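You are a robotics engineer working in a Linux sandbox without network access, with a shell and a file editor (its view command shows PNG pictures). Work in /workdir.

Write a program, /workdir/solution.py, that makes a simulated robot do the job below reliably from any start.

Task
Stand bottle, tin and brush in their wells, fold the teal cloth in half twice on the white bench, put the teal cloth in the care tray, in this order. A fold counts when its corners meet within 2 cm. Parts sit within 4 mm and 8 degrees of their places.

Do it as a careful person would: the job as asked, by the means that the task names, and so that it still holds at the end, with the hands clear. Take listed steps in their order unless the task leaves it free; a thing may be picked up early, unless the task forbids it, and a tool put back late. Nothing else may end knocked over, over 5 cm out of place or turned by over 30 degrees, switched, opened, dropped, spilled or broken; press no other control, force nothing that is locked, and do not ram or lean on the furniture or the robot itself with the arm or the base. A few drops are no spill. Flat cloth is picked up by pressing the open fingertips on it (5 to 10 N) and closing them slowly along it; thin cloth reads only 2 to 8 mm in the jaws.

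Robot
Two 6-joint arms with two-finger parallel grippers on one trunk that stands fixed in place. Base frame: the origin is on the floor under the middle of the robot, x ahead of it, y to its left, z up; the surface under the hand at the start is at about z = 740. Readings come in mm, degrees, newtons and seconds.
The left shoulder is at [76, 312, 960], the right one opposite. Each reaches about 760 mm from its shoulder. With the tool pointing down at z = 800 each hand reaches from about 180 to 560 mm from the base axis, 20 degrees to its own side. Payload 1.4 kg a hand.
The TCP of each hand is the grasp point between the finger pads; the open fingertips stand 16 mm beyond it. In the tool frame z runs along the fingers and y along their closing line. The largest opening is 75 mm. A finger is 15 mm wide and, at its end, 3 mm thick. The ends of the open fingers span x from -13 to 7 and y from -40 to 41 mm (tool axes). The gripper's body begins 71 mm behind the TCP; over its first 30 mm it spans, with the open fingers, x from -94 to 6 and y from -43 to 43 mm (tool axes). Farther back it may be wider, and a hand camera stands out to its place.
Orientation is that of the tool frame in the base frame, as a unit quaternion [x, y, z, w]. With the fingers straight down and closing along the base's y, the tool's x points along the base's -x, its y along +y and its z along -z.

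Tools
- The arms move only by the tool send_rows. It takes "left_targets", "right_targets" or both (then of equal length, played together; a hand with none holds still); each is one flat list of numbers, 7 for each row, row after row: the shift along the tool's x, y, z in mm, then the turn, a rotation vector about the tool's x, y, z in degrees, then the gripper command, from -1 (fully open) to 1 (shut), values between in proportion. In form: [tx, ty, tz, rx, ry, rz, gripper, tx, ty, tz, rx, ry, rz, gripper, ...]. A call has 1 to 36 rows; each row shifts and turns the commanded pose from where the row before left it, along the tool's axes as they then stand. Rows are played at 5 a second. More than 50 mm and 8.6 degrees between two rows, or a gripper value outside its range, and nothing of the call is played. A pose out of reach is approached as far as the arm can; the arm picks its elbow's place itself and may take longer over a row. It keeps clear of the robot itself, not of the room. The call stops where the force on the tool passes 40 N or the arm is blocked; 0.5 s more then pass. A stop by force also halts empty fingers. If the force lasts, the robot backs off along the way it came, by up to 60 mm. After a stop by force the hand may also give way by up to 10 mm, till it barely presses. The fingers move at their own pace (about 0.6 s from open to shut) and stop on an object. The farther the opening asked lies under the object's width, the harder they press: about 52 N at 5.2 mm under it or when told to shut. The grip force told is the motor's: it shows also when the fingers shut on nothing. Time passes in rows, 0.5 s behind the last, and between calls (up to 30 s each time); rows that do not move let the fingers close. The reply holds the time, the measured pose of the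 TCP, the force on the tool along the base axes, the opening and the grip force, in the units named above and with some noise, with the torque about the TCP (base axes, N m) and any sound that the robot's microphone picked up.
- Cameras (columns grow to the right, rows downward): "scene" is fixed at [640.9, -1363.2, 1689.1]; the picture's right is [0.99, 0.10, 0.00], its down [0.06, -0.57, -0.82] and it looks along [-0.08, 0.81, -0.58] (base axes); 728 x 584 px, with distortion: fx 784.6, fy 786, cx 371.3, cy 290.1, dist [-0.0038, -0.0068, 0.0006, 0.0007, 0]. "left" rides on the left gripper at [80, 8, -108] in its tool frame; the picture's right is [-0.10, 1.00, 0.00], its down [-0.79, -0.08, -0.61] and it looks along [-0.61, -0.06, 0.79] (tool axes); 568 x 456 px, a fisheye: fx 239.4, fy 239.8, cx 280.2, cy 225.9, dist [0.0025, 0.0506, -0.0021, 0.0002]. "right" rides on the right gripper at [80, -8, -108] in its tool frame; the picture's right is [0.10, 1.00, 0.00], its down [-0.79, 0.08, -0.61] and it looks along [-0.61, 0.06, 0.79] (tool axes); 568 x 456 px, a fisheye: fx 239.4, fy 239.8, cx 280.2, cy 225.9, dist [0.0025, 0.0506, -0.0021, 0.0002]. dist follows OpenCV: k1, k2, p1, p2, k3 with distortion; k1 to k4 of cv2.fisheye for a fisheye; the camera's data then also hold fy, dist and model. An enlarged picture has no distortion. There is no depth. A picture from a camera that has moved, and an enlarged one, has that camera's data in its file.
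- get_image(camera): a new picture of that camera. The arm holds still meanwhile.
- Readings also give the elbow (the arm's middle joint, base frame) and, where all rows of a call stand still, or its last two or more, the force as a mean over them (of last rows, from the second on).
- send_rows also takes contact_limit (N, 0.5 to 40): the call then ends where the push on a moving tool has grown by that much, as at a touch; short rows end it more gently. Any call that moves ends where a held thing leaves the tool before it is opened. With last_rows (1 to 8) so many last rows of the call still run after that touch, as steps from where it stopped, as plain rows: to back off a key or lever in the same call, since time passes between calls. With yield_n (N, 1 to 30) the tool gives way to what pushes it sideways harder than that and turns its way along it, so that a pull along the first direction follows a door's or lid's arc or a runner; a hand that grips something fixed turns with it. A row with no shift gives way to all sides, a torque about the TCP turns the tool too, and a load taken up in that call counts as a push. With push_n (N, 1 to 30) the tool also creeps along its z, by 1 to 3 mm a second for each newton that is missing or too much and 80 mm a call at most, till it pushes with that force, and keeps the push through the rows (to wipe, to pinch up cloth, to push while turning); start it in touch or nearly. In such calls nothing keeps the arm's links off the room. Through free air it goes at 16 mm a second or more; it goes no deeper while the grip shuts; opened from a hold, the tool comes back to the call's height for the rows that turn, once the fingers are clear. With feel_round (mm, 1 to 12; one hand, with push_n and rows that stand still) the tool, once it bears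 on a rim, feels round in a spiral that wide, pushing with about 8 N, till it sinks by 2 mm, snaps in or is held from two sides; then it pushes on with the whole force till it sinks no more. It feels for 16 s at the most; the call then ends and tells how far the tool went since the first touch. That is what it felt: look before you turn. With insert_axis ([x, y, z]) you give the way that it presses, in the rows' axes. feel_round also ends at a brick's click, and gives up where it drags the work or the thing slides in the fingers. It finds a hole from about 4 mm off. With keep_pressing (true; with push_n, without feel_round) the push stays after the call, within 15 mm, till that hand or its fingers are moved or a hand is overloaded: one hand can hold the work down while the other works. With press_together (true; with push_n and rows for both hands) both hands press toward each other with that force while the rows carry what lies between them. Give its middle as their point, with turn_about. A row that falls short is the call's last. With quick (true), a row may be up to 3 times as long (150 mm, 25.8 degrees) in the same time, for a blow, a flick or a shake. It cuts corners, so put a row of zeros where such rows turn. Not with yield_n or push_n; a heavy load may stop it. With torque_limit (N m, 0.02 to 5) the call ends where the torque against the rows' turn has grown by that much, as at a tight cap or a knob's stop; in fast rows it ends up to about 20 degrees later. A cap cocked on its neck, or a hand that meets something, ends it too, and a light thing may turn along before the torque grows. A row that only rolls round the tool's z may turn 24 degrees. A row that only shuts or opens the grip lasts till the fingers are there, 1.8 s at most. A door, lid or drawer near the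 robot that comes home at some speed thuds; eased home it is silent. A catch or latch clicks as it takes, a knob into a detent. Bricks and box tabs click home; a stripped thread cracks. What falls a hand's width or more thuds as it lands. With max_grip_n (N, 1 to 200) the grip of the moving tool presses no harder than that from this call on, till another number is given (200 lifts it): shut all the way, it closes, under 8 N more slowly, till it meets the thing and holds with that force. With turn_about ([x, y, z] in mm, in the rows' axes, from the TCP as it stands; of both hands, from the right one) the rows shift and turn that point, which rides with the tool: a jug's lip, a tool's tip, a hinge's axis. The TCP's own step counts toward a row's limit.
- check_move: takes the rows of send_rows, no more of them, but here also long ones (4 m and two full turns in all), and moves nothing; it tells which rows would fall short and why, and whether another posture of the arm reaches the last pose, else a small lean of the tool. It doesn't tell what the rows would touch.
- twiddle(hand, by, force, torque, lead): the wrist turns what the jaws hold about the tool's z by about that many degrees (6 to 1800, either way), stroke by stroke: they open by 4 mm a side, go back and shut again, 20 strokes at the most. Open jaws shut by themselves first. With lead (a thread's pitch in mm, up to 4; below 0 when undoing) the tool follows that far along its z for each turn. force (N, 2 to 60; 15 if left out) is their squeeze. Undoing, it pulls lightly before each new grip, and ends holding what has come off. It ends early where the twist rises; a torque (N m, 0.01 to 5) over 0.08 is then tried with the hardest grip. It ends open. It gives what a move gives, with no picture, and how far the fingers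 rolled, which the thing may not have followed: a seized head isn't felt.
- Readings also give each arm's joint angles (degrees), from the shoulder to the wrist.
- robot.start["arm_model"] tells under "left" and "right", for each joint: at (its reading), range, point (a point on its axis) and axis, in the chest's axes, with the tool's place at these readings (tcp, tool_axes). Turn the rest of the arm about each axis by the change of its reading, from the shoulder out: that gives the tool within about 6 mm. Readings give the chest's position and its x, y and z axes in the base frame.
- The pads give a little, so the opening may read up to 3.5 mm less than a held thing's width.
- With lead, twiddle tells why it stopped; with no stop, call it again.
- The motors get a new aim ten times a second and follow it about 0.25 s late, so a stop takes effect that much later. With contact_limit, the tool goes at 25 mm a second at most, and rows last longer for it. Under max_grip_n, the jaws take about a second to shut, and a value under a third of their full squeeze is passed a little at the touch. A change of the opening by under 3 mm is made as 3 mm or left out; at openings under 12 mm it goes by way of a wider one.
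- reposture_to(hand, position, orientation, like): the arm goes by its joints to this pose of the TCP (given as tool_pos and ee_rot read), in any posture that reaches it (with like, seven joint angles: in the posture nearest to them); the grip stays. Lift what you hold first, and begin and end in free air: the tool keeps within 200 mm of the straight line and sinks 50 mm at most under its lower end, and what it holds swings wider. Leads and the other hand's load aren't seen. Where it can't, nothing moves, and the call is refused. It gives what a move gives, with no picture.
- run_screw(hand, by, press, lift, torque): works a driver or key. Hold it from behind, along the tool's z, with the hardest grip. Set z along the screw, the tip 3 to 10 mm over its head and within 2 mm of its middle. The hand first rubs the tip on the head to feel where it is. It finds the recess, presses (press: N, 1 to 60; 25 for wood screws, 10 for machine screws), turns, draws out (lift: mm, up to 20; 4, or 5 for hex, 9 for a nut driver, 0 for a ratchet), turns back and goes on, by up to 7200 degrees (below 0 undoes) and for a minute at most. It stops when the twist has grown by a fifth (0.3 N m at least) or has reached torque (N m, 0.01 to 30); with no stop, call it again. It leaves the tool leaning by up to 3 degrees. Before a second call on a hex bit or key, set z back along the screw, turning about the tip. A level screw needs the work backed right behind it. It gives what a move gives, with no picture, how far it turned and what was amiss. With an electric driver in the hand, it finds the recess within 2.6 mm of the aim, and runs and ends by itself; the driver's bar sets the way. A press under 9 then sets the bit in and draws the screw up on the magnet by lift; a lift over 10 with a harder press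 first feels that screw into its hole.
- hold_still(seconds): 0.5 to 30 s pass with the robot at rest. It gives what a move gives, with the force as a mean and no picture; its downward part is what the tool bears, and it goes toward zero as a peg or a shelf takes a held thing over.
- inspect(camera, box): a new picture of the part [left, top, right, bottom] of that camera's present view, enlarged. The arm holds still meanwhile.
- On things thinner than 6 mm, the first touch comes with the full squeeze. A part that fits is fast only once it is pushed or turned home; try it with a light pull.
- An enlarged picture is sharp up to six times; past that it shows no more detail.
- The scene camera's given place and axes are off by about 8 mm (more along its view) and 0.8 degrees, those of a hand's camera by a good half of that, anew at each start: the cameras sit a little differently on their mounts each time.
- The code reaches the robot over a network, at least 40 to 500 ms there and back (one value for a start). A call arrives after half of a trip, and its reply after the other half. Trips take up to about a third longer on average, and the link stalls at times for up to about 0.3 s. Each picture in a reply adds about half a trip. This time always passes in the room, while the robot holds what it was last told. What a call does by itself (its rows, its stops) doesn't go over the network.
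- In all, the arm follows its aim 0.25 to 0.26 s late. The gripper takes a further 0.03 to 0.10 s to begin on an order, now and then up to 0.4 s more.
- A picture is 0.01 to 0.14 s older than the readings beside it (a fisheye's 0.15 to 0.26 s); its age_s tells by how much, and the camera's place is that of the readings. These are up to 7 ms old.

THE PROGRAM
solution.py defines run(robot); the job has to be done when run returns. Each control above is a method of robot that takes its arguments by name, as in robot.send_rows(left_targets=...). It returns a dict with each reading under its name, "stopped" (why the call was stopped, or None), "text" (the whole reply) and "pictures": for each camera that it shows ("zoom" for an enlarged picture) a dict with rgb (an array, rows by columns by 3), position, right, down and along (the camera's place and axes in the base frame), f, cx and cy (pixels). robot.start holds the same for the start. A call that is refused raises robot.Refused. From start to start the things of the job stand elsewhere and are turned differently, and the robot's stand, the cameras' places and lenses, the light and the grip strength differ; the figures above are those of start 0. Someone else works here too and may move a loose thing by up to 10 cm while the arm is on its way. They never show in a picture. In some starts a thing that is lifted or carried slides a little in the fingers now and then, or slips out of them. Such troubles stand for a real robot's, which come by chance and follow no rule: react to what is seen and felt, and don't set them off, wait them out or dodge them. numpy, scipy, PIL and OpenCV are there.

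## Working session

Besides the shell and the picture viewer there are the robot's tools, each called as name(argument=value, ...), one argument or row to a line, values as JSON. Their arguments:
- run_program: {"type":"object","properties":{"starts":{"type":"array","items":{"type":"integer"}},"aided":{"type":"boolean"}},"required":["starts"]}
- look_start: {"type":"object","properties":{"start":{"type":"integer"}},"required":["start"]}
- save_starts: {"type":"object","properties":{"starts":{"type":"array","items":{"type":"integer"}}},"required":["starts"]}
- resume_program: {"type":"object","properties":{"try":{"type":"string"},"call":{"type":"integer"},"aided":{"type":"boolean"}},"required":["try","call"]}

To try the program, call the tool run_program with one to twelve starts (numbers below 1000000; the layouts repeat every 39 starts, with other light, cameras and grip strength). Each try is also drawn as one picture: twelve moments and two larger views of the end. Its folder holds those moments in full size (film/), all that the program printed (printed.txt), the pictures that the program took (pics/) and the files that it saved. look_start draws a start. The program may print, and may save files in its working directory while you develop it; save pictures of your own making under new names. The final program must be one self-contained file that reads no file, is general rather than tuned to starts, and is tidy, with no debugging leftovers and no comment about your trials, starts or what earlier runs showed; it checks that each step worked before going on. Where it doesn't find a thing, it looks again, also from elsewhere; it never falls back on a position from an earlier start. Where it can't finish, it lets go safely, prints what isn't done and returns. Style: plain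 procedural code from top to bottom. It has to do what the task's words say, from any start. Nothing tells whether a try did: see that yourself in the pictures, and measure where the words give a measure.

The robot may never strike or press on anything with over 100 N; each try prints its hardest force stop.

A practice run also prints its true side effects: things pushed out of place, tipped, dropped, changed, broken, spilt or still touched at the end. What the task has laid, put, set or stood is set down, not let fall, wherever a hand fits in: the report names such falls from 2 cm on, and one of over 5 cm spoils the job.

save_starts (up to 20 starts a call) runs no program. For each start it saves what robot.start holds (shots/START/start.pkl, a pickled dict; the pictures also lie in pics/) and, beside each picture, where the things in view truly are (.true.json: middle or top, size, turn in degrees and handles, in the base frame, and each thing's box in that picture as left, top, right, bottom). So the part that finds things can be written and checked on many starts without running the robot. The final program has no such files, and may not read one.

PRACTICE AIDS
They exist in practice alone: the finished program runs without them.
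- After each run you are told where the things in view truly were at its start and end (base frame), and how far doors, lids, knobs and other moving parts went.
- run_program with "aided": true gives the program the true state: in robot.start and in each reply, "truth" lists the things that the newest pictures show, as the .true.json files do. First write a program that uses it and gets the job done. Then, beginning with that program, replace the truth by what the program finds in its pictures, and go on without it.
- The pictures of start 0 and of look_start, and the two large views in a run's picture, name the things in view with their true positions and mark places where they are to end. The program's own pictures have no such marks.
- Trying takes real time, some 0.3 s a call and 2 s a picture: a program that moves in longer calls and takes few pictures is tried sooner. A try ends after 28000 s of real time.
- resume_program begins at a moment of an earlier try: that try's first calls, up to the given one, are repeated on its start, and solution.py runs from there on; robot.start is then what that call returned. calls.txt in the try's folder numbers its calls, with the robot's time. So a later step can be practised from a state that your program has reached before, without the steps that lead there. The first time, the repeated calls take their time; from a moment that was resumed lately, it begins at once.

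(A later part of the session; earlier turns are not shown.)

```bash
cd /workdir && cat src/c_see.py src/d_survey.py
```

```text
# ---------------------------------------------------------------- cameras and edges

def axes_of(cam):
    return np.array([cam['right'], cam['down'], cam['along']])


def placed(cam, position, axes):
    return {**cam, 'position': position, 'right': axes[0], 'down': axes[1], 'along': axes[2]}


def moved(cam, x):
    """The camera shifted by x[:3] and turned by x[3:6]."""
    return placed(cam, cam['position'] + x[:3], axes_of(cam) @ rotv(x[3:6]).T)


def project(cam, points):
    d = (np.asarray(points, float) - cam['position']) @ axes_of(cam).T
    if cam.get('model') == 'fisheye':
        rho = np.maximum(norm(d[..., :2]), 1e-9)
        t = np.arctan2(rho, d[..., 2])
        xy = d[..., :2] * (t * np.polyval([*cam['dist'][::-1], 1], t * t) / rho)[..., None]
    else:
        xy = d[..., :2] / np.maximum(d[..., 2:], 1.0)
        if cam.get('dist') is not None:
            k1, k2, p1, p2, k3 = cam['dist']
            x, y = np.clip(xy[..., 0], -1, 1), np.clip(xy[..., 1], -1, 1)
            r2 = x * x + y * y
            g = r2 * (k1 + r2 * (k2 + r2 * k3))
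            xy = xy + np.stack([x * g + 2 * p1 * x * y + p2 * (r2 + 2 * x * x), y * g + p1 * (r2 + 2 * y * y) + 2 * p2 * x * y], -1)
    return xy * [cam['f'], cam.get('fy', cam['f'])] + [cam['cx'], cam['cy']]


def rays(cam, uv):
    xy = (np.asarray(uv, float) - [cam['cx'], cam['cy']]) / [cam['f'], cam.get('fy', cam['f'])]
    if cam.get('model') == 'fisheye':
        rho = np.maximum(norm(xy), 1e-9)
        t = rho
        for _ in range(12):
            t = (t + rho / np.polyval([*cam['dist'][::-1], 1], t * t)) / 2
        d = np.concatenate([xy * (np.sin(t) / rho)[..., None], np.cos(t)[..., None]], -1)
    else:
        if cam.get('dist') is not None:
            xy = cv2.undistortPoints(xy.reshape(-1, 1, 2), np.eye(3), np.asarray(cam['dist'], float)).reshape(xy.shape)
        d = np.concatenate([xy, np.ones_like(xy[..., :1])], -1)
    return unit(d @ axes_of(cam))


def on_level(cam, uv, z):
    d = rays(cam, uv)
    return cam['position'] + d * ((z - cam['position'][2]) / np.minimum(d[..., 2:], -0.02))


def in_view(cam, uv, margin=4):
    h, w = cam['rgb'].shape[:2]
    ok = (uv[..., 0] > margin) & (uv[..., 0] < w - 1 - margin) & (uv[..., 1] > margin) & (uv[..., 1] < h - 1 - margin)
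    return ok & (norm(uv - [cam['cx'], cam['cy']]) < 272) if cam.get('model') == 'fisheye' else ok


def sample(image, uv):
    uv = np.asarray(uv, np.float32)
    flat = uv.ndim == 2
    uv = uv[:, None] if flat else uv
    out = cv2.remap(image, uv[..., 0].copy(), uv[..., 1].copy(), cv2.INTER_LINEAR)
    return out[:, 0] if flat else out


def level_grid(centre, half, res):
    """Points on the level of centre; columns run along x and rows along y."""
    gx, gy = np.meshgrid(np.arange(-half[0], half[0] + res / 2, res), np.arange(-half[1], half[1] + res / 2, res))
    return np.stack([gx, gy, 0 * gx], -1) + centre


def white_of(cam):
    """The colour of the bench in a picture."""
    if 'white' not in cam:
        some = cv2.GaussianBlur(cam['rgb'], (0, 0), 0.8)[::4, ::4].reshape(-1, 3).astype(np.float32)
        pale = some[some.min(1) > 0.68 * some.max(1)]
        pale = pale if len(pale) > 50 else some
        light = pale.sum(1)
        cam['white'] = np.maximum(np.median(pale[(light >= np.percentile(light, 85)) & (light <= np.percentile(light, 98))], 0), 1)
    return cam['white']


def colours(cam):
    """The picture with the white of the bench scaled to one."""
    if 'colours' not in cam:
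        cam['colours'] = cv2.GaussianBlur(cam['rgb'].astype(np.float32), (0, 0), 0.8) / white_of(cam)
    return cam['colours']


def tealness(c):
    r, g, b = c[..., 0], c[..., 1], c[..., 2]
    return np.minimum(g - r, 2 * (g - b) + 0.4 * g) / (g + 0.1)


def steepest(cam, image, uv, n, reach, either=False):
    """Looks from pixels along their normals for the steepest rise of image. Gives the pixels found and the rises."""
    steps = np.arange(-reach - 3, reach + 3.1, 0.5)
    rise = 2 * gaussian_filter1d(sample(image, uv[:, None] + steps[None, :, None] * n[:, None]), 2, axis=1, order=1)
    rise = np.abs(rise) if either else rise
    k, i = np.argmax(rise[:, 6:-6], 1) + 6, np.arange(len(uv))
    a, b, c = rise[i, k - 1], rise[i, k], rise[i, k + 1]
    hits = uv + (steps[k] + 0.25 * np.clip((a - c) / np.minimum(a - 2 * b + c, -1e-9), -1, 1))[:, None] * n
    return hits, b * (in_view(cam, hits) & (b >= a) & (b >= c))


def edge_search(cam, image, points, tangents, inward, reach):
    """Looks across a model's edges for the steepest rise of image inward. Gives pixels, their normals and the rises."""
    uv = project(cam, points)
    t = unit(project(cam, points + tangents) - uv)
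    n = np.stack([-t[:, 1], t[:, 0]], -1)
    n *= np.where(np.sum((project(cam, points + inward) - uv) * n, 1) < 0, -1, 1)[:, None]
    hits, rise = steepest(cam, image, uv, n, reach)
    return hits, n, rise


def rounded_box(hx, hy, r, step):
    """Points round a level rectangle with round corners, and their inward normals."""
    points, inward = [], []
    for k, (sx, sy) in enumerate([(1, 1), (-1, 1), (-1, -1), (1, -1)]):
        centre = np.array([sx * (hx - r), sy * (hy - r), 0.0])
        for a in np.linspace(0, 90, max(2, int(1.6 * r / step)), endpoint=False):
            points.append(centre + r * along(90 * k + a))
            inward.append(-along(90 * k + a))
        for s in np.arange(0, 2 * ((hy if k % 2 else hx) - r), step):
            points.append(centre + r * along(90 * k + 90) + s * along(90 * k + 180))
            inward.append(-along(90 * k + 90))
    return np.array(points), np.array(inward)


def as_mounted(side, cam, pose, errors):
    """The hand's camera where it truly is, from where it is told to be with the hand reading pose."""
    p, R = true_pose(side, pose, errors)
    turn = R @ pose[1].T
    return placed(cam, p + turn @ (cam['position'] - pose[0]) + R @ errors[10:13], axes_of(cam) @ (rotv(R @ errors[13:16]) @ turn).T)


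def picture(robot, name, box=None):
    """A new picture of a camera, or of a part of its view, with the camera where it truly is."""
    if box is None:
        told = note(robot.get_image(camera=name))['pictures'][name]
    else:
        told = note(robot.inspect(camera=name, box=box))['pictures']['zoom']
    told = {k: np.asarray(v, float) if k in ('position', 'right', 'down', 'along') else v for k, v in told.items()}
    if name == 'scene':
        cam = moved(told, S.get('scene_error', np.zeros(6)))
    else:
        cam = as_mounted(name, told, reading(name), S['errors'][name])
        cam.update(side=name, reading=reading(name), hand=where(name), opening=width(name))
    cam['told'] = {k: v for k, v in told.items() if k != 'rgb'}
    if box is None:
        S[name + '_view'] = cam
    elif name != 'scene':
        cam['white'] = white_of(S[name + '_view'])
    log_picture(name, cam)  #DEV
    return cam


def close_up(robot, name, points):
    """An enlarged picture that takes in these points."""
    cam = S[name + '_view']
    if name != 'scene':
        cam = as_mounted(name, cam['told'], cam['reading'], S['errors'][name])
        p, R = true_pose(name, S[name + '_view']['reading'])
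        points = (np.asarray(points) - where(name)[0]) @ where(name)[1] @ R.T + p
    h, w = S[name + '_view']['rgb'].shape[:2]
    uv = project(cam, points)
    low = np.clip(uv.min(0) - 4, 0, [w - 41, h - 41])
    high = np.clip(uv.max(0) + 4, low + 40, [w - 1, h - 1])
    return picture(robot, name, [int(low[0]), int(low[1]), int(high[0]), int(high[1])])


def around(centre, half, height=0.0):
    return np.array([[sx * half, sy * half, z] for sx in (-1, 1) for sy in (-1, 1) for z in (0, height)]) + centre


# ---------------------------------------------------------------- the cloth and the tray in pictures

CLOTH_SIDE = 343.0
CLOTH_LEVEL = BENCH + 1.5
TRAY_HALF = (145.0, 111.0)
TRAY_FLOOR = BENCH + 4.0
# For each well: its middle along and across the tray, its rim's height over the bench, its outer half sizes and corner radius.
WELLS = {'bottle': (110.0, 81.5, 24.0, 25.0, 25.0, 25.0),
         'tin': (110.0, 23.5, 17.0, 29.0, 29.0, 29.0),
         'brush': (110.0, -58.0, 18.0, 19.4, 44.4, 2.5)}


def in_tray(tray, points):
    """Points given along, across and over the tray (x, y, yaw), in the base frame."""
    return np.asarray(points, float) @ rotv([0, 0, tray[2]]).T + at(tray, BENCH)


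def tray_edges():
    """Points on the tray's top edge and on the wells' rims, their inward normals, and which belong to rims."""
    points, inward = rounded_box(*TRAY_HALF, 12.0, 5.0)
    parts = [(points + 23.0 * UP, inward, np.zeros(len(points), bool))]
    for x, y, z, hx, hy, r in WELLS.values():
        points, inward = rounded_box(hx, hy, r, 3.0)
        parts.append((points + [x, y, z], inward, np.ones(len(points), bool)))
    return [np.concatenate(column) for column in zip(*parts)]


def tray_hits(cam, tray, reach, rims=True):
    """The tray's edges as found in a picture: model points, pixels and normals."""
    local, inward, rim = tray_edges()
    points, inward = in_tray(tray, local), inward @ rotv([0, 0, tray[2]]).T
    tangents = np.cross(inward, UP)
    light = colours(cam).mean(2)
    hits, n, rise = edge_search(cam, -light, points, tangents, inward, reach)
    ok = ~rim & (rise > 0.04) & (np.sum(unit(cam['position'] - points) * inward, 1) > 0.1)
    ok &= (sample(light, hits - 3 * n) > 0.5) & (sample(light, hits + 3 * n) < 0.7)
    if rims:
        rim_hits, rim_n, rise = edge_search(cam, light, points, tangents, inward, reach)
        hits[rim], n[rim] = rim_hits[rim], rim_n[rim]
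        ok |= rim & (rise > 0.012) & (sample(light, rim_hits + 3 * rim_n) < 0.8)
    ok &= ~behind_hand(cam, hits)
    return local[ok], hits[ok], n[ok], rim[ok]


def spot_tray(cam):
    """The tray as the grey rectangle with bench all round it: x, y and yaw, or None."""
    res = 4.0
    grid = level_grid(np.array([520.0, 0.0, BENCH + 14]), (480, 760), res)
    c = sample(colours(cam), project(cam, grid))
    light, teal = c.mean(2), tealness(c) > 0.2
    grey = (light > 0.08) & (light < 0.62) & (np.ptp(c, axis=2) < 0.45 * c.max(2)) & ~teal
    bench = (light > 0.62) | teal
    patch = level_grid(np.zeros(3), (220, 220), res)
    best = (0.0, None)
    for yaw in range(-90, 90, 5):
        d = np.max(np.abs(patch @ rotv([0, 0, yaw]))[..., :2] - TRAY_HALF, axis=2)
        inside, ring = (d < -4).astype(np.float32), ((d > 6) & (d < 34)).astype(np.float32)
        score = cv2.filter2D(grey.astype(np.float32), -1, inside / inside.sum(), borderType=cv2.BORDER_CONSTANT)
        score *= cv2.filter2D(bench.astype(np.float32), -1, ring / ring.sum(), borderType=cv2.BORDER_CONSTANT)
        k = np.unravel_index(np.argmax(score), score.shape)
        if score[k] > best[0]:
            best = score[k], np.array([*grid[k][:2], yaw])
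    return best[1] if best[0] > 0.5 else None


def fit_tray(cam, tray, reaches):
    """The tray's place fitted to its edges, and how many points on the wells' rims agree with it."""
    start, agree = np.array(tray, float), 0
    for reach in reaches:
        local, hits, n, rim = tray_hits(cam, tray, reach, rims=reach < 6)
        if len(local) < 20:
            return tray, 0
        fit = least_squares(lambda x: np.r_[np.sum((project(cam, in_tray(x, local)) - hits) * n, 1), (x - start) / 20],
                            tray, loss='cauchy', f_scale=max(0.7, reach / 5))
        tray, agree = fit.x, int(np.sum(rim & (np.abs(fit.fun[:-3]) < 1.5)))
    return tray, agree


def cloth_mask(cam):
    """The largest teal patch of a picture."""
    mask = cv2.morphologyEx((tealness(colours(cam)) > 0.22).astype(np.uint8), cv2.MORPH_OPEN, np.ones((3, 3)))
    count, labels, stats, _ = cv2.connectedComponentsWithStats(mask)
    return labels == 1 + np.argmax(stats[1:, cv2.CC_STAT_AREA]) if count > 1 else mask > 0


def cloth_rim(cam, step=2.0):
    """Evenly spaced points counterclockwise round the cloth as seen, and which of them lie against bare bench."""
    contours = cv2.findContours(cloth_mask(cam).astype(np.uint8), cv2.RETR_EXTERNAL, cv2.CHAIN_APPROX_NONE)[0]
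    if not contours or max(len(c) for c in contours) < 60:
        return np.zeros((0, 3)), np.zeros(0, bool)
    uv = gaussian_filter1d(max(contours, key=len)[:, 0].astype(float), 1.2, axis=0, mode='wrap')
    points = on_level(cam, uv, CLOTH_LEVEL)
    if cv2.contourArea(points[:, :2].astype(np.float32), True) < 0:
        points = points[::-1]
    run = np.r_[0, np.cumsum(norm(np.diff(points, axis=0)))]
    marks = np.linspace(0, run[-1], int(np.clip(run[-1] / step, 20, 3000)), endpoint=False)
    points = np.stack([np.interp(marks, run, points[:, i]) for i in range(3)], -1)
    hits, n, ok = cloth_hits(cam, points, rim_tangents(points), 3)
    return np.where(ok[:, None], on_level(cam, hits, CLOTH_LEVEL), points), ok


def rim_tangents(points):
    return unit(np.roll(points, -2, 0) - np.roll(points, 2, 0))


def cloth_hits(cam, points, tangents, reach):
    c = colours(cam)
    hits, n, rise = edge_search(cam, -c[..., 0], points, tangents, np.cross(UP, tangents), reach)
    inner, outer = sample(c, hits + 4 * n), sample(c, hits - 4 * n)
    return hits, n, (rise > 0.03) & (tealness(inner) > 0.2) & (tealness(outer) < 0.12) & (outer[:, 0] > 0.42)


def rim_corner(points, ok, toward):
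    """The cloth's corner that stands out most in this direction, and whether both its edges are in plain view."""
    k = int(np.argmax(points @ toward))
    lines, seen = [], True
    for sense in (-1, 1):
        span = (k + sense * np.arange(2, 11)) % len(points)
        mid = points[span, :2].mean(0)
        normal = np.linalg.svd(points[span, :2] - mid)[2][1]
        lines.append([*normal, normal @ mid])
        seen &= bool(ok[span].mean() > 0.6)
    lines = np.array(lines)
    if abs(np.linalg.det(lines[:, :2])) > 0.5:
        corner = at(np.linalg.solve(lines[:, :2], lines[:, 2]), CLOTH_LEVEL)
        if norm(corner - points[k]) < 6:
            return corner, seen
    return points[k], False


def rim_corners(points, ok):
    """The four corners (near left, near right, far right, far left) and which of them are in plain view."""
    yaw = wrap(cv2.minAreaRect(points[:, :2].astype(np.float32))[2], 90)
    found = [rim_corner(points, ok, along(yaw + a)) for a in (135, -135, -45, 45)]
    return np.array([f[0] for f in found]), np.array([f[1] for f in found])


def side_lengths(corners):
    return norm(corners - np.roll(corners, -1, 0))


def hides(side, pose, points):
    """How far the arm keeps off the scene camera's lines of sight to these points."""
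    eye = S['scene_view']['position']
    joints = np.vstack([links(side, joints_for(side, *pose)[0]), pose[0]])
    body = np.concatenate([np.linspace(a, b, 6) for a, b in zip(joints, joints[1:])]) - eye
    return norm(np.cross(body[:, None], unit(points - eye)[None])).min() - 60


def park_pose(side, points, rank=0):
    """A pose high over the near edge of the bench at which the arm hides the least of these points, or the next best."""
    poses = [(at(arm_base(side) + r * along(-SIGN[side] * a), 1000.0), tool(-SIGN[side] * a))
             for r in (190, 260) for a in ((0, -25, 25) if side == 'left' else (0, -25, -50, -75, 25))]
    poses.sort(key=lambda pose: 0.01 * (abs(pose[0][1] - arm_base(side)[1]) - pose[0][0]) - min(hides(side, pose, points), 30))
    return poses[rank]


def bench_points(half=(240, 480), step=60.0):
    return level_grid(np.array([520.0, 30.0, BENCH]), half, step).reshape(-1, 3)


def park(robot, sides, points=None, rank=0):
    poses = {s: park_pose(s, bench_points() if points is None else points, rank) for s in sides}
    ways = {s: [over(s, where(s)), pose] if where(s)[0][2] < SAFE - 15 else [pose] for s, pose in poses.items()
            if row_count(where(s), pose, 20.0, 10.0) > 1}
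    if ways:
        travel(robot, ways)


def survey(robot):
    """Finds the tray and the open cloth, and rights the scene camera by their sizes. Gives whether it did."""
    cam = picture(robot, 'scene')
    tray = spot_tray(cam)
    rim, ok = cloth_rim(cam)
    if tray is None or len(rim) < 300:
        return False
    cloth_cam = close_up(robot, 'scene', np.r_[rim + [15, 15, 0], rim - [15, 15, 0]])
    tray_cam = close_up(robot, 'scene', around(at(tray, BENCH), 170, 24))
    corners, seen = rim_corners(*cloth_rim(cloth_cam))
    whole = seen & np.roll(seen, -1)
    if not whole.any() or np.abs(side_lengths(corners) - CLOTH_SIDE).max() > 50:
        return False
    corner_pixels, tray_pixel = project(cloth_cam, corners), project(cam, at(tray, BENCH + 14))

    def cloth_misfit(x):
        lengths = side_lengths(on_level(moved(cloth_cam['told'], x), corner_pixels, CLOTH_LEVEL))
        return np.r_[whole * (lengths - CLOTH_SIDE) / 1.2, x[:3] / 8, x[3:6] / 0.5]
    x = least_squares(cloth_misfit, np.zeros(6), loss='soft_l1').x
    tray[:2] = on_level(moved(cam['told'], x), tray_pixel, BENCH + 14)[:2]
    fits = [fit_tray(moved({**tray_cam, **tray_cam['told']}, x), tray + [0, 0, turn], (24, 12, 8, 5, 3)) for turn in (0, 180)]
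    tray, agree = max(fits, key=lambda f: f[1])
    if agree < 30:
        return False
    x = np.r_[x, tray]
    for reach in (5, 3):
        local, hits, n, _ = tray_hits(moved({**tray_cam, **tray_cam['told']}, x), x[6:], reach)
        x = least_squares(lambda x: np.r_[cloth_misfit(x), np.sum((project(moved(tray_cam['told'], x), in_tray(x[6:], local)) - hits) * n, 1) / 2],
                          x, loss='soft_l1').x
    log('survey', agree, x, cloth_misfit(x)[:4])  #DEV
    S['scene_error'], S['tray'] = x[:6], x[6:]
    S['scene_view'] = moved({**cam, **cam['told']}, x)
    rim, ok = cloth_rim(moved({**cloth_cam, **cloth_cam['told']}, x))
    S['corners'] = rim_corners(rim, ok)[0]
    ok &= cKDTree(S['corners']).query(rim)[0] > 7
    S['outline'] = rim[ok], rim_tangents(rim)[ok]
    return True


# ---------------------------------------------------------------- fitting the errors of the arms

FINGERTIPS = np.array([[5.5, -39.15, 16.0], [5.5, 40.35, 16.0]])


def finger_points(opening):
    """Corner points of each finger in the tool frame."""
    shape = np.array([[6, 0, 16], [6, 3.5, 16], [-9, 0, 16], [-9, 3.5, 16], [7, 0, 0], [7, 9, 0], [-20, 0, -2], [-20, 9, -2],
                      [7, 0, -58], [7, 27, -52], [-62, 0, -58], [-62, 27, -52]], float)
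    return [(shape + [0, opening / 2, 0]) * [1, sense, 1] for sense in (-1, 1)]


def hand_mask(cam):
    """The part of a hand's picture that the hand itself may cover."""
    if 'hand_mask' not in cam:
        mask = np.zeros(cam['rgb'].shape[:2], np.uint8)
        p, R = cam['hand']
        body = np.array([[x, y, z] for x in (-94, 7) for y in (-46, 46) for z in (-58, -100)], float)
        for part in (*finger_points(cam['opening']), body):
            edges = (part[:, None, None] + (part[None, :, None] - part[:, None, None]) * np.linspace(0, 1, 6)[:, None]).reshape(-1, 3)
            edges = edges[(edges @ R.T + p - cam['position']) @ cam['along'] > 10]
            cv2.fillConvexPoly(mask, cv2.convexHull(np.round(project(cam, edges @ R.T + p)).astype(np.int32)), 1)
        size = 2 * int(cam['f'] / 100) + 1
        cam['hand_mask'] = cv2.dilate(mask, np.ones((size, size)))
    return cam['hand_mask']


def behind_hand(cam, uv):
    return sample(hand_mask(cam), uv) > 0 if 'hand' in cam else np.zeros(len(uv), bool)


def spot_fingertip(cam, guess):
    """The pixel of the point of a dark finger that stands up into the picture near guess, or None."""
    uv = np.stack(np.meshgrid(np.arange(-30, 30, 0.25), np.arange(-34, 34, 0.25)), -1) + guess
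    light = cv2.GaussianBlur(cam['rgb'].max(2).astype(np.float32), (0, 0), 0.6)
    patch = cv2.remap(light, uv[..., 0].astype(np.float32), uv[..., 1].astype(np.float32), cv2.INTER_CUBIC)
    dark, bright = np.percentile(patch[-30:], 8), np.median(patch[:100])
    labels = cv2.connectedComponents((patch < (dark + bright) / 2).astype(np.uint8))[1]
    if bright < 2.2 * dark or not labels[-1].any():
        return None
    finger = labels == np.bincount(labels[-1][labels[-1] > 0]).argmax()
    top = np.nonzero(finger.any(1))[0][0]
    if not (8 < top < 225 and 18 < finger[top + 12].sum() < 34 and 42 < finger[top + 40].sum() < 60):
        return None
    return np.array([uv[top + 6][finger[top + 6], 0].mean(), uv[top, 0, 1]])


def sight(cam, rough):
    """The camera's pose from the cloth's outline and the tray in its picture, with its weight; None where they don't show."""
    points, tangents = S['outline']
    spread = np.array([25, 25, 15, 4, 4, 4.0])
    x = np.zeros(6)
    if rough:
        rim, ok = cloth_rim(cam, 8.0)
        if ok.sum() < 30:
            return None
        uv, tree = project(cam, rim[ok]), cKDTree(points)
        for scale in (25, 8, 3):
            x = least_squares(lambda x: np.r_[tree.query(on_level(moved(cam, x), uv, CLOTH_LEVEL))[0], x / spread],
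                              x, loss='cauchy', f_scale=scale, x_scale=spread, diff_step=None, max_nfev=40).x
    for reach in (8, 4, 2):
        now = moved(cam, x)
        hits, n, ok = cloth_hits(now, points[::2], tangents[::2], reach)
        model, hits, n = points[::2][ok], hits[ok], n[ok]
        if reach < 8:
            now['hand_mask'] = hand_mask(cam)
            local, more, more_n, _ = tray_hits(now, S['tray'], reach, rims=False)
            model, hits, n = np.r_[model, in_tray(S['tray'], local)], np.r_[hits, more], np.r_[n, more_n]
        if len(model) < 70:
            return None
        fit = least_squares(lambda x: np.r_[np.sum((project(moved(cam, x), model) - hits) * n, 1), x / spread],
                            x, loss='cauchy', f_scale=max(0.5, reach / 5))
        x = fit.x
    if np.median(np.abs(fit.fun[:-6])) > 0.45:
        return None
    doubt = np.linalg.inv(fit.jac.T @ fit.jac) * 1.5 + np.diag([0.9, 0.9, 0.9, 0.17, 0.17, 0.17]) ** 2
    seen = moved(cam, x)
    return seen['position'], axes_of(seen), np.linalg.inv(np.linalg.cholesky(doubt))


def learn(cam):
    """Adds what a hand's picture tells of that arm's errors and fits them anew. Gives the picture with the camera righted."""
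    side = cam['side']
    if cam['opening'] > 74:
        p, R = cam['reading']
        for tip in FINGERTIPS:
            uv = spot_fingertip(cam, project(cam['told'], p + R @ tip))
            if uv is not None:
                S['tips'][side].append((tip, rays(cam['told'], uv) @ axes_of(cam['told']).T))
    seen = sight(cam, len(S['sightings'][side]) < 3) if 'outline' in S else None
    if seen:
        S['sightings'][side].append((cam['told'], cam['reading'], *seen))

    def misfit(errors):
        out = [errors / ERROR_SPREAD]
        for told, pose, position, axes, weight in S['sightings'][side]:
            model = as_mounted(side, told, pose, errors)
            out.append(weight @ np.r_[position - model['position'], vec_of(axes.T @ axes_of(model))])
        mounted = as_mounted(side, cam['told'], cam['reading'], errors)
        p, R = true_pose(side, cam['reading'], errors)
        out += [(unit(axes_of(mounted) @ (p + R @ tip - mounted['position'])) - ray)[:2] / 0.004 for tip, ray in S['tips'][side][:12]]
        return np.concatenate(out)
    S['errors'][side] = least_squares(misfit, S['errors'][side], loss='soft_l1', f_scale=2.0, x_scale=ERROR_SPREAD, max_nfev=12).x
    righted = as_mounted(side, {**cam, **cam['told']}, cam['reading'], S['errors'][side])
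    righted.pop('hand_mask', None)
    righted['hand'] = true_pose(side, cam['reading'])
    log_learn(cam, righted, seen)  #DEV
    return righted


def calibrate(robot, side):
    """Looks at the cloth from several postures of one arm. Gives whether enough of them told where the hand is."""
    middle, s = S['corners'].mean(0), SIGN[side]
    far = at(S['tray'], 0) + [40, 40, 0] if side == 'right' else middle + [20, 230, 0]
    views = [(middle + [-110, 110 * s, 0], -25 * s, 0), (middle + [-70, -20 * s, 0], -10 * s, 30),
             (middle + [-130, 170 * s, 0], -95 * s, 0), (far, -50 * s, 15), (middle + [-120, 30 * s, 0], 45 * s, 0)]
    for place, yaw, pitch in views:
        travel(robot, {side: leaned(side, (at(place, BENCH + 175), tool(yaw, pitch)), 8)})
        wait(robot, [side])
        learn(picture(robot, side))
    return len(S['sightings'][side]) >= 3


def find_tray(robot):
    """Finds the tray anew in the scene camera's view. Gives whether it did."""
    for rank in range(3):
        park(robot, SIDES, around(at(S['tray'], BENCH), 130), rank)
        guess = S['tray']
        if rank:
            guess = spot_tray(picture(robot, 'scene'))
            if guess is None:
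                continue
            guess[2] = S['tray'][2] + wrap(guess[2] - S['tray'][2], 180)
        cam = close_up(robot, 'scene', around(at(guess, BENCH), 180, 24))
        tray = fit_tray(cam, guess, (24, 12, 8, 5, 3) if rank else (12, 8, 5, 3))[0]
        local, hits, n, rim = tray_hits(cam, tray, 3)
        fits = np.abs(np.sum((project(cam, in_tray(tray, local)) - hits) * n, 1)) < 1.5
        log('find_tray', rank, tray, np.sum(fits & ~rim), np.sum(fits & rim))  #DEV
        if np.sum(fits) > 70:
            S['tray'] = tray
            return True
    return False


def cloth_in_place(robot):
    """Whether the cloth's outline still lies where the survey saw it."""
    points, tangents = S['outline']
    return cloth_hits(close_up(robot, 'scene', points), points, tangents, 3)[2].mean() > 0.6


def get_bearings(robot):
    """Surveys the bench and fits the errors of both arms. Gives whether it did."""
    picture(robot, 'scene')
    for rank in range(4):
        park(robot, SIDES, rank=rank)
        if survey(robot):
            S['sightings'] = {s: [] for s in SIDES}
            told = []
            for side in SIDES:
                told.append(calibrate(robot, side))
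                park(robot, [side], rank=rank)
            if all(told) and cloth_in_place(robot):
                return True
    return False
```

```bash
cd /workdir && cat src/e_plan.py src/e_things.py
```

```text
# ---------------------------------------------------------------- planning round the things on the bench

# Each thing as upright blocks with round corners: half length, half width, corner radius, bottom and top.
BLOCKS = {'bottle': [(20, 20, 20, 0, 92), (12, 12, 12, 92, 114)], 'tin': [(24, 24, 24, 0, 32)], 'brush': [(40, 15.5, 4, 0, 36)]}
THICKNESS = {'bottle': 40.0, 'tin': 48.0, 'brush': 31.0}
TIP_HEIGHTS = {'bottle': (50.0, 62.0), 'tin': (19.5,), 'brush': (20.0,)}
BACK_OFF = {'bottle': 72.0, 'tin': 45.0, 'brush': 45.0}
SAFE = BENCH + 175.0


def outside(points, pose, block):
    """How far points lie outside a block that stands at pose."""
    hx, hy, r, bottom, top = block
    p = (points - pose[0]) @ pose[1]
    q = np.abs(p[..., :2]) - [hx - r, hy - r]
    d = np.stack([norm(np.maximum(q, 0)) + np.minimum(q.max(-1), 0) - r, np.maximum(bottom - p[..., 2], p[..., 2] - top)], -1)
    return norm(np.maximum(d, 0)) + np.minimum(d.max(-1), 0)


def hand_points(side, opening):
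    """Points on the fingers and in the camera's view of them, and points on the rest of the hand, in the tool frame."""
    key = (side, round(opening))
    if key not in S.setdefault('clouds', {}):
        fingers = [np.linspace(f[a], f[b], 5) for f in finger_points(opening)
                   for a, b in ((0, 4), (1, 5), (2, 6), (3, 7), (4, 8), (5, 9), (6, 10), (7, 11), (9, 11), (5, 11))]
        body = [[x, y, z] for x in np.linspace(-94, 7, 7) for y in np.linspace(-44, 44, 7) for z in (-62, -82, -101)]
        motor = [[-44 + 32 * np.cos(a), 32 * np.sin(a), z] for a in np.arange(0, 6.2, 0.785) for z in (-120, -145, -170, -195)]
        camera = [[x, 8 * SIGN[side] + y, z] for x in (20, 45, 62, 80, 98) for y in (-20, 0, 20) for z in (-128, -110, -92 if x > 50 else -105)]
        view = [np.linspace([80, 0, -108], [10, y, 10], 7) for y in (-12, 12)]
        S['clouds'][key] = np.concatenate(fingers + view), np.array(body + motor + camera)
    return S['clouds'][key]


def thing_points(name):
    return np.concatenate([rounded_box(hx, hy, r, 10.0)[0] + z * UP for hx, hy, r, bottom, top in BLOCKS[name]
                           for z in np.linspace(bottom, top, 2 + int((top - bottom) / 20))])


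def points_at(name, pose):
    return thing_points(name) @ pose[1].T + pose[0]


def free_space(points, spare=(), tray=True):
    """How far points keep off the things and the tray."""
    gaps = [outside(points, pose, block).min() for name, pose in S['things'].items() if name not in spare for block in BLOCKS[name]]
    if tray:
        gaps.append(outside(points, (at(S['tray'], BENCH), rotv([0, 0, S['tray'][2]])), (*TRAY_HALF, 12, 0, 24)).min())
    return min(gaps, default=99.0)


def clearance(side, pose, opening, target=None):
    """How far the hand keeps off everything; its fingers may be at the target and low over bench and tray."""
    fingers, rest = (points @ pose[1].T + pose[0] for points in hand_points(side, opening))
    return min(free_space(fingers, [target], tray=False), free_space(rest), rest[:, 2].min() - BENCH)


def backed(pose, by):
    return pose[0] - by * pose[1][:, 2], pose[1]


def raised(pose, by):
    return pose[0] + by * UP, pose[1]


def within(pose, other):
    """The other pose as seen from pose."""
    return (other[0] - pose[0]) @ pose[1], pose[1].T @ other[1]


def onto(pose, local):
    return pose[0] + pose[1] @ local[0], pose[1] @ local[1]


def hand_for(place, held):
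    """The pose of the hand that puts the held thing at place."""
    R = place[1] @ held[1].T
    return place[0] - R @ held[0], R


def standing(p, yaw=0.0):
    return np.asarray(p, float), rotv([0, 0, yaw])


def upright(place):
    return place[1][2, 2] > 0.7


def middle_of(name, place):
    return place[0] + place[1][:, 2] * BLOCKS[name][-1][4] / 2


def grip_on(name, place, yaw, pitch, height):
    """The hand's pose with the lowest corners of its fingers at this height on a standing thing, or low on one that lies."""
    R = tool(yaw, pitch)
    drop = max(-(R @ [6, 0, 16])[2], -(R @ [-9, 0, 16])[2])
    tips = place[0] + place[1][:, 2] * height - (0 if upright(place) else THICKNESS[name] / 2 - 9) * UP
    return tips + drop * UP - at(R @ [0, 0, 9], 0), R


def worth(side, name, pose, opening, lift):
    """How good a pose at a thing is, with its ways in and out; below zero it will not do."""
    other_hand = arm_base(SIDES[side == 'left']) + [225, 0, 0]
    room = min(room_at(side, pose), room_at(side, raised(pose, lift)), norm((pose[0] - other_hand)[:2]) - 200)
    if room < 0:
        return room - 50
    ways = [backed(pose, BACK_OFF[name] * k) for k in (0, 0.5, 1)]
    room = min(room, room_at(side, ways[-1]))
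    gap = min(clearance(side, way, opening, name) for way in ways)
    spin = abs(joints_for(side, *pose)[0][5])
    return min(room, gap - 3, 0) * 10 + min(room, 14) * 0.7 + min(gap, 16) - 0.025 * spin if min(room, gap - 3) >= 0 else min(room, gap - 3)


def long_axis(name, place):
    """The level axis across which a thing has to be gripped, or None."""
    return place[1][:, 2] if not upright(place) else place[1][:, 0] if name == 'brush' else None


def yaws_for(side, name, place):
    if long_axis(name, place) is None:
        return heading(place[0] - arm_base(side)) + np.arange(-105.0, 106.0, 15.0)
    return heading(long_axis(name, place)) + np.array([0, 180.0])


def places_for(side, name, goal, held):
    """The poses in which the held thing may be set at goal, with the hand's for each."""
    if name == 'brush' and goal[1] is not None:
        radial = along(heading(goal[0] - arm_base(side)) + 90)
        turns = [rotv(-radial * lean) @ rotv([0, 0, turn]) @ goal[1] for turn in (0, 180) for lean in (0, 2, 4, 6, 9, 12, 16, 20, 24)]
        places = [(goal[0] + np.abs(R[2, :2]) @ [36, 13] * UP, R) for R in turns]
    else:
        places = [standing(goal[0], yaw) for yaw in range(0, 360, 10)]
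    return [(place, hand_for(place, held)) for place in places]


def best_place(side, name, goal, held, lift):
    """The best of those poses: its worth, the thing's and the hand's."""
    rated = []
    for place, pose in places_for(side, name, goal, held):
        value, lean = worth(side, name, pose, THICKNESS[name] + 14, lift), np.degrees(np.arccos(min(place[1][2, 2], 1.0)))
        if side == 'left' and name == 'brush' and value >= 0:
            value = min(value, max(worth('right', name, grip_on(name, place, yaw, 5, 20), 57, 15) for yaw in yaws_for('right', name, place)))
        rated.append((value if value < 0 else max(value - 1.5 * lean, 0.1 - lean / 300), place, pose))
    return max(rated, key=lambda r: r[0])


def best_grip(side, name, goals, lift):
    """The grip on a thing that best serves to set it at one of the goals: its worth, the hand's pose and that goal."""
    place, best = S['things'][name], (-np.inf, None, None)
    for height in TIP_HEIGHTS[name]:
        for pitch in sorted(range(-30, 71, 5), key=lambda a: abs(a - 15)):
            cost = 0.06 * abs(pitch - 15) + 0.2 * (height - TIP_HEIGHTS[name][0])
            grips = [grip_on(name, place, yaw, pitch, height) for yaw in yaws_for(side, name, place)]
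            value, grip = max(((worth(side, name, g, THICKNESS[name] + 26, 18), g) for g in grips), key=lambda r: r[0])
            for goal in goals:
                if value - cost * (value > 0) <= best[0]:
                    break
                both = min(value, best_place(side, name, goal, within(grip, place), lift)[0])
                both = both if both < 0 else max(both - cost, 0.0)
                if both > best[0]:
                    best = both, grip, goal
    return best


def handover_spots():
    """Places well inside the cloth that lie about as near to one arm as to the other."""
    outline = S['corners'][:, :2].astype(np.float32)
    grid = [p for p in level_grid(S['corners'].mean(0), (180, 180), 15.0).reshape(-1, 3)
            if cv2.pointPolygonTest(outline, tuple(p[:2]), True) > 55 and free_space(p[None] + 10 * UP) > 70]
    return [(min(grid, key=lambda p: sum((norm((p - arm_base(s))[:2]) - r) ** 2 for s, r in zip(SIDES, radii))), None)
            for radii in ((450, 430), (540, 430))] if grid else []


def way_gap(side, poses, opening, name=None, held=None):
    """The least clearance and the least room of the joints along straight lines through poses."""
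    gap = room = 99.0
    for a, b in zip(poses, poses[1:]):
        for pose in straight(a, b, int(row_count(a, b, 15.0, 8.0)) + 1):
            gap, room = min(gap, clearance(side, pose, opening, name)), min(room, room_at(side, pose))
            if held is not None:
                points = points_at(name, onto(pose, held))
                gap = min(gap, free_space(points, [name]), points[:, 2].min() - BENCH)
    return gap, room


def carry_way(side, name, held, start, end, sag):
    """The lowest free way for a held thing between two poses of the hand, raised by the sag of the loaded arm."""
    across = np.cross(UP, unit(at(end[0] - start[0], 0)))
    best = (-np.inf, None)
    shapes = [(rise, bow, late) for rise in (0, 20, 40, 70, 110) for bow in (0, -50, 50, -100, 100, -150, 150) for late in ((5, 3, 1, 0) if rise == 0 else (0,))]
    for rise, bow, late in sorted(shapes, key=lambda w: w[0] + 0.15 * abs(w[1]) - w[2]):
        low = min(start[0][2], end[0][2])
        level = max(low + rise, end[0][2])
        way = [(at(start[0], max(start[0][2], low + rise)), start[1])]
        for k, (p, R) in enumerate(straight(start, end, 8), 1):
            z = way[0][0][2] + (level - way[0][0][2]) * np.clip((k - late) / 2, 0, 1)
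            way.append((at(p + across * bow * np.sin(np.pi * k / 8), z), R))
        way = [leaned(side, raised(pose, sag), 1.0, 24) for pose in way + [end]]
        gap = way_gap(side, [raised(pose, -sag) for pose in way], THICKNESS[name], name, held)[0]
        room = min(room_at(side, pose) for pose in way)
        value = min(gap - min(9.0, way_gap(side, [end, end], THICKNESS[name], name, held)[0] - 1), room)
        if value > best[0]:
            best = value, way
        if value >= 0:
            break
    return best[1]


def over(side, pose):
    """The pose at a height where nothing is in the way, drawn toward the arm's base as far as its reach asks."""
    home = unit(at(arm_base(side) - pose[0], 0))
    for back in range(0, 120, 10):
        high = leaned(side, (at(pose[0] + home * back, max(SAFE, pose[0][2])), pose[1]), 4.0, 14)
        if room_at(side, high) >= 4:
            break
    return high


def go_to(robot, goals):
    """Takes empty hands to poses, over the things where the straight way is not free."""
    ways = {}
    for s, pose in goals.items():
        here = true_pose(s, S['aim'][s])
        gap, room = way_gap(s, [here, pose], width(s)) if row_count(here, pose, 130.0, 50.0) < 1 else (0, 0)
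        ways[s] = [pose] if gap > 8 and room > 0 else [over(s, here), over(s, pose), pose]
    return travel(robot, ways)


# ---------------------------------------------------------------- bottle, tin, brush and their wells in pictures

def lathe(profile):
    return np.array([r * along(a) + z * UP for r, z in profile for a in range(0, 360, 6)])


def brush_back(hx=40.0, hy=15.4, bottom=16.3, top=36.0, r=5.3):
    ball = [np.cos(np.radians(e)) * along(a) + np.sin(np.radians(e)) * UP for a in range(0, 360, 15) for e in range(-90, 91, 15)]
    middles = [[sx * (hx - r), sy * (hy - r), z] for sx in (-1, 1) for sy in (-1, 1) for z in (bottom + r, top - r)]
    return (np.array(middles)[:, None] + r * np.array(ball)).reshape(-1, 3)


def share(c, i, j):
    return (c[..., i] - c[..., j]) / (c[..., i] + c[..., j] + 0.06)


def lid_shade(c):
    return np.sqrt(np.maximum(share(c, 0, 1), 0.0) + 0.03)


def wood_shade(c):
    return np.maximum(share(c, 0, 2), 0.0)


def cap_shade(c):
    return 0.5 * share(c, 1, 0) - 0.6 * np.sqrt(c[..., 2])


def body_shade(c):
    return np.sqrt(c[..., 0])


# The parts of each thing that stand out: their points, what rises toward their inside, and up to which height their outline shows.
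PARTS = {'bottle': [(lathe([(11.8, 96.1), (11.8, 112.7), (10.5, 114.0)]), cap_shade, 200),
                    (lathe([(19.3, 0.0), (20.3, 1.0), (20.3, 72.0)]), body_shade, 71)],
         'tin': [(lathe([(22.0, 32.0)]), lid_shade, 200), (lathe([(23.2, 0.7), (23.2, 20.0)]), body_shade, 19)],
         'brush': [(brush_back(), wood_shade, 200)]}


def is_green(c):
    return (share(c, 1, 0) > 0.1) & (share(c, 1, 2) > 0.0)


def is_pale(c):
    return (np.abs(share(c, 0, 1)) < 0.09) & (np.abs(share(c, 1, 2)) < 0.09) & (c[..., 1] > 0.4)


def is_red(c):
    return (share(c, 0, 1) > 0.1) & (share(c, 0, 1) > 1.6 * share(c, 1, 2))


def is_wood(c):
    return (share(c, 1, 2) > 0.09) & (share(c, 0, 1) > 0.05) & (share(c, 0, 1) < 1.6 * share(c, 1, 2))


def is_plain(c):
    return share(c, 0, 2) < 0.1


def hoops(rings, hx=0.0, hy=0.0):
    """Points and normals on rings (radius, height, slope of the normal) round a level rectangle."""
    points, normals = [], []
    for r, z, slope in rings:
        ring, inward = rounded_box(hx + r, hy + r, r, max(r / 2.5, hx / 4))
        points.append(ring + z * UP)
        normals.append(np.sin(np.radians(slope)) * UP - np.cos(np.radians(slope)) * inward)
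    return np.concatenate(points), np.concatenate(normals)


# The patches of colour on and round each thing: points, normals, colour, and the share of them that has it.
PATCHES = {'bottle': [(*hoops([(7, 114, 90), (11.8, 100, 0), (11.8, 109, 0)]), is_green, 1.0),
                      (*hoops([(19, 79, 25), (16.5, 85, 35)]), is_pale, 1.0),
                      (*hoops([(20.3, 65, 0)]), is_green, 0.4), (*hoops([(20, 6, 0), (20, 20, 0)]), is_pale, 0.9)],
           'tin': [(*hoops([(11, 32, 90), (19, 32, 90)]), is_red, 1.0), (*hoops([(32, 32, 90)]), is_plain, 0.8)],
           'brush': [(*hoops([(2, 36, 90), (9, 36, 90), (15, 22, 0), (15, 30, 0)], 25), is_wood, 1.0),
                     (*hoops([(42, 30, 90)], 25), is_plain, 0.8)]}


def rests(name, toppled):
    """The ways in which a thing may rest: its foot from the point under its middle, and its axes."""
    if not toppled:
        return [standing(np.zeros(3), yaw) for yaw in (range(0, 180, 10) if name == 'brush' else [0])]
    turns = [rotv([0, 0, yaw]) @ rotv([90, 0, 0]) for yaw in range(0, 360, 10)]
    return [(THICKNESS[name] / 2 * UP - R[:, 2] * BLOCKS[name][-1][4] / 2, R) for R in turns]


def spot_thing(cam, name, places, toppled=False):
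    """The pose at one of these places that best explains the colours of a picture, and how well (0 to 1)."""
    masks = [test(colours(cam)).astype(np.float32) for _, _, test, _ in PATCHES[name]]
    hidden = hand_mask(cam) if 'hand' in cam else np.zeros(masks[0].shape, np.uint8)
    best = None, 0.0
    for foot, R in rests(name, toppled):
        uv = project(cam, places + foot + R @ PATCHES[name][0][0].mean(0))
        keep = in_view(cam, uv)
        keep[keep] = masks[0][uv[keep, 1].astype(int), uv[keep, 0].astype(int)] > 0
        feet = places[keep][:30000] + foot
        score = np.ones(len(feet))
        for (points, normals, _, enough), mask in zip(PATCHES[name], masks):
            if len(feet):
                world = feet[:, None] + points @ R.T
                uv = project(cam, world)
                faced = np.sum(unit(cam['position'] - world) * (normals @ R.T), 2) > 0.25
                shown = faced & in_view(cam, uv) & (sample(hidden, uv) == 0)
                part = ((sample(mask, uv) * shown).sum(1) + 0.5 * enough) / (0.6 * shown.sum(1) + 0.4 * faced.sum(1) + 0.5)
                score *= 0.97 * np.minimum(part / enough, 1.0) + 0.03 * part
                feet, score = feet[score > 0.25], score[score > 0.25]
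        if len(feet) and score.max() > best[1]:
            peak = (score > score.max() - 0.02) & (norm(feet - feet[np.argmax(score)]) < 10)
            best = (feet[peak].mean(0), R), score.max()
    return best


def silhouette(cam, pose, points, count=90):
    """Points on the outline of a convex part, in its own frame, with their pixels and inward normals."""
    uv = project(cam, points @ pose[1].T + pose[0])
    hull = cv2.convexHull(uv.astype(np.float32), returnPoints=False)[:, 0]
    hull = np.r_[hull, hull[0]]
    run = np.r_[0, np.cumsum(norm(np.diff(uv[hull], axis=0)))]
    marks = np.linspace(0, run[-1], count, endpoint=False)
    local = np.stack([np.interp(marks, run, points[hull, i]) for i in range(3)], -1)
    uv = project(cam, local @ pose[1].T + pose[0])
    t = unit(np.roll(uv, -1, 0) - np.roll(uv, 1, 0))
    n = np.stack([-t[:, 1], t[:, 0]], -1)
    return local, uv, n * np.sign(np.sum((uv.mean(0) - uv) * n))


def shifted(pose, x, axes, pivot):
    """The pose shifted by x[:3] and turned about pivot by x[3:], both along axes."""
    turn = rotv(axes @ x[3:])
    return pivot + turn @ (pose[0] - pivot) + axes @ x[:3], turn @ pose[1]


def fit_edges(cam, pose, edges, spread, axes, pivot, reaches):
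    """Fits a pose to what edges finds. Gives it and the share of the edges in view that agree."""
    scale = cam['f'] / norm(pivot - cam['position'])
    x, agree = np.zeros(6), 0.0

    def misfit(x):
        p, R = shifted(pose, x, axes, pivot)
        return np.r_[np.sum((project(cam, local @ R.T + p) - hits) * n, 1) / blur, 2 * x / spread]
    for reach in reaches:
        local, hits, n, sought = edges(shifted(pose, x, axes, pivot), max(reach * scale, 1.5))
        if len(local) < 15:
            return pose, 0.0
        blur = max(0.5, reach * scale / 4)
        fit = least_squares(misfit, x, loss=robust(len(local)), x_scale=spread, max_nfev=20)
        x, agree = fit.x, np.sum(np.abs(fit.fun[:-6]) < 2) / sought
    return shifted(pose, x, axes, pivot), agree


def robust(count):
    """A loss that forgives outliers among the first residuals, but not among the rest."""
    def loss(z):
        out = np.array([np.log1p(z), 1 / (1 + z), -1 / (1 + z) ** 2])
        out[:, count:] = z[count:], np.ones(len(z) - count), np.zeros(len(z) - count)
        return out
    return loss


def fit_thing(cam, name, pose, spread, axes=np.eye(3), pivot=None, reaches=(5, 3, 1.5, 0.8), sunk=-1.0):
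    """Fits a thing's pose to its outline, of which what lies under sunk is hidden. Gives it and the share that agrees."""
    shades = [shade(colours(cam)) for _, shade, _ in PARTS[name]]

    def edges(pose, reach):
        found, sought = [], 0
        for (points, shade, top), image in zip(PARTS[name], shades):
            local, uv, n = silhouette(cam, pose, points)
            hits, rise = steepest(cam, image, uv, n, reach, either=shade is body_shade)
            shown = (local[:, 2] < top) & (local[:, 2] > sunk) & in_view(cam, uv) & ~behind_hand(cam, uv)
            ok = shown & (rise > 0.014)
            found.append((local[ok], hits[ok], n[ok]))
            sought += shown.sum()
        return (*(np.concatenate(column) for column in zip(*found)), max(sought, 45))
    pivot = pose[0] + 0.5 * BLOCKS[name][-1][4] * pose[1][:, 2] if pivot is None else pivot
    return fit_edges(cam, pose, edges, np.asarray(spread, float), axes, pivot, reaches)


def well_of(name):
    """The pose of a thing that stands in its well."""
    return standing(in_tray(S['tray'], [*WELLS[name][:2], 4.0]), S['tray'][2] + 90)


def covers(cam, name, pose):
    """The part of a picture that a thing at pose covers."""
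    mask = np.zeros(cam['rgb'].shape[:2], np.uint8)
    uv = project(cam, (thing_points(name) * [1.06, 1.06, 1.02] - 0.5 * UP) @ pose[1].T + pose[0])
    return cv2.fillConvexPoly(mask, cv2.convexHull(np.round(uv).astype(np.int32)), 1)


def rim_of(name):
    """Points on both edges of a well's rim, in the tray's frame, and the directions in which the rim lies from them."""
    x, y, z, hx, hy, r = WELLS[name]
    rim, inward = rounded_box(hx, hy, r, 2.5)
    return np.r_[rim, rim + (1.7 if name == 'brush' else 2.55) * inward] + [x, y, z], np.r_[inward, -inward]


def tray_ridges():
    """The same for all the light ridges of the tray."""
    wall, inward = rounded_box(TRAY_HALF[0] - 5, TRAY_HALF[1] - 5, 7.0, 2.5)
    divider = np.array([[77.5, y, 24.0] for y in np.arange(-104, 105, 2.5)])
    parts = [rim_of(name) for name in WELLS] + [(wall + 23.5 * UP, -inward), (divider, np.tile([-1.0, 0, 0], (len(divider), 1)))]
    return [np.concatenate(column) for column in zip(*parts)]


def fit_well(cam, name, hidden, guess, span):
    """The pose of a well within span of guess, from the light ridge of its rim, and the share of the rim that agrees."""
    light = np.log(cv2.GaussianBlur(colours(cam).mean(2), (0, 0), 0.8) + 0.03)
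    hidden, well = hidden | hand_mask(cam), well_of(name)

    def shows(uv):
        return in_view(cam, uv) & (sample(hidden, uv) == 0)
    points, toward = tray_ridges()
    near = (norm(points[:, :2] - WELLS[name][:2]) < 62) & shows(project(cam, in_tray(S['tray'], points)))
    if near.sum() < 30:
        return well, 0.0
    shifts = np.concatenate([level_grid(guess - well[0] + z * UP, (span, span), 0.6).reshape(-1, 1, 3) for z in (-2.0, 0.0, 2.0)])
    on, off = (project(cam, in_tray(S['tray'], points[near] + d * toward[near]) + shifts) for d in (0.9, -0.9))
    shown = shows(on) & shows(off)
    rises = np.tanh(3 * (sample(light, on) - sample(light, off))) * shown
    score, shifts = rises.sum(1) / (shown.sum(1) + 0.2 * near.sum()), shifts[:, 0]
    points, toward = rim_of(name)
    local, toward = (in_tray(S['tray'], points) - well[0]) @ well[1], toward @ rotv([0, 0, 90])

    def edges(pose, reach):
        points = local @ pose[1].T + pose[0]
        hits, n, rise = edge_search(cam, light, points, np.cross(toward, UP) @ pose[1].T, toward @ pose[1].T, reach)
        shown = shows(project(cam, points))
        ok = shown & (rise > 0.008)
        return local[ok], hits[ok], n[ok], max(shown.sum(), 50)
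    fits, sight_line = [], unit(well[0] - cam['position'])
    for _ in range(5 if span > 5 else 2):
        shift = shifts[np.argmax(score)]
        fits.append(fit_edges(cam, (well[0] + shift, well[1]), edges, np.array([4, 4, 3, 0.7, 0.7, 2.0]), np.eye(3),
                              well[0] + local.mean(0)[2] * UP, (1.5, 1.0, 0.6)))
        score[norm(np.cross(shifts - shift, sight_line)) < 2.2] = -np.inf
    return max(fits, key=lambda f: f[1])
```

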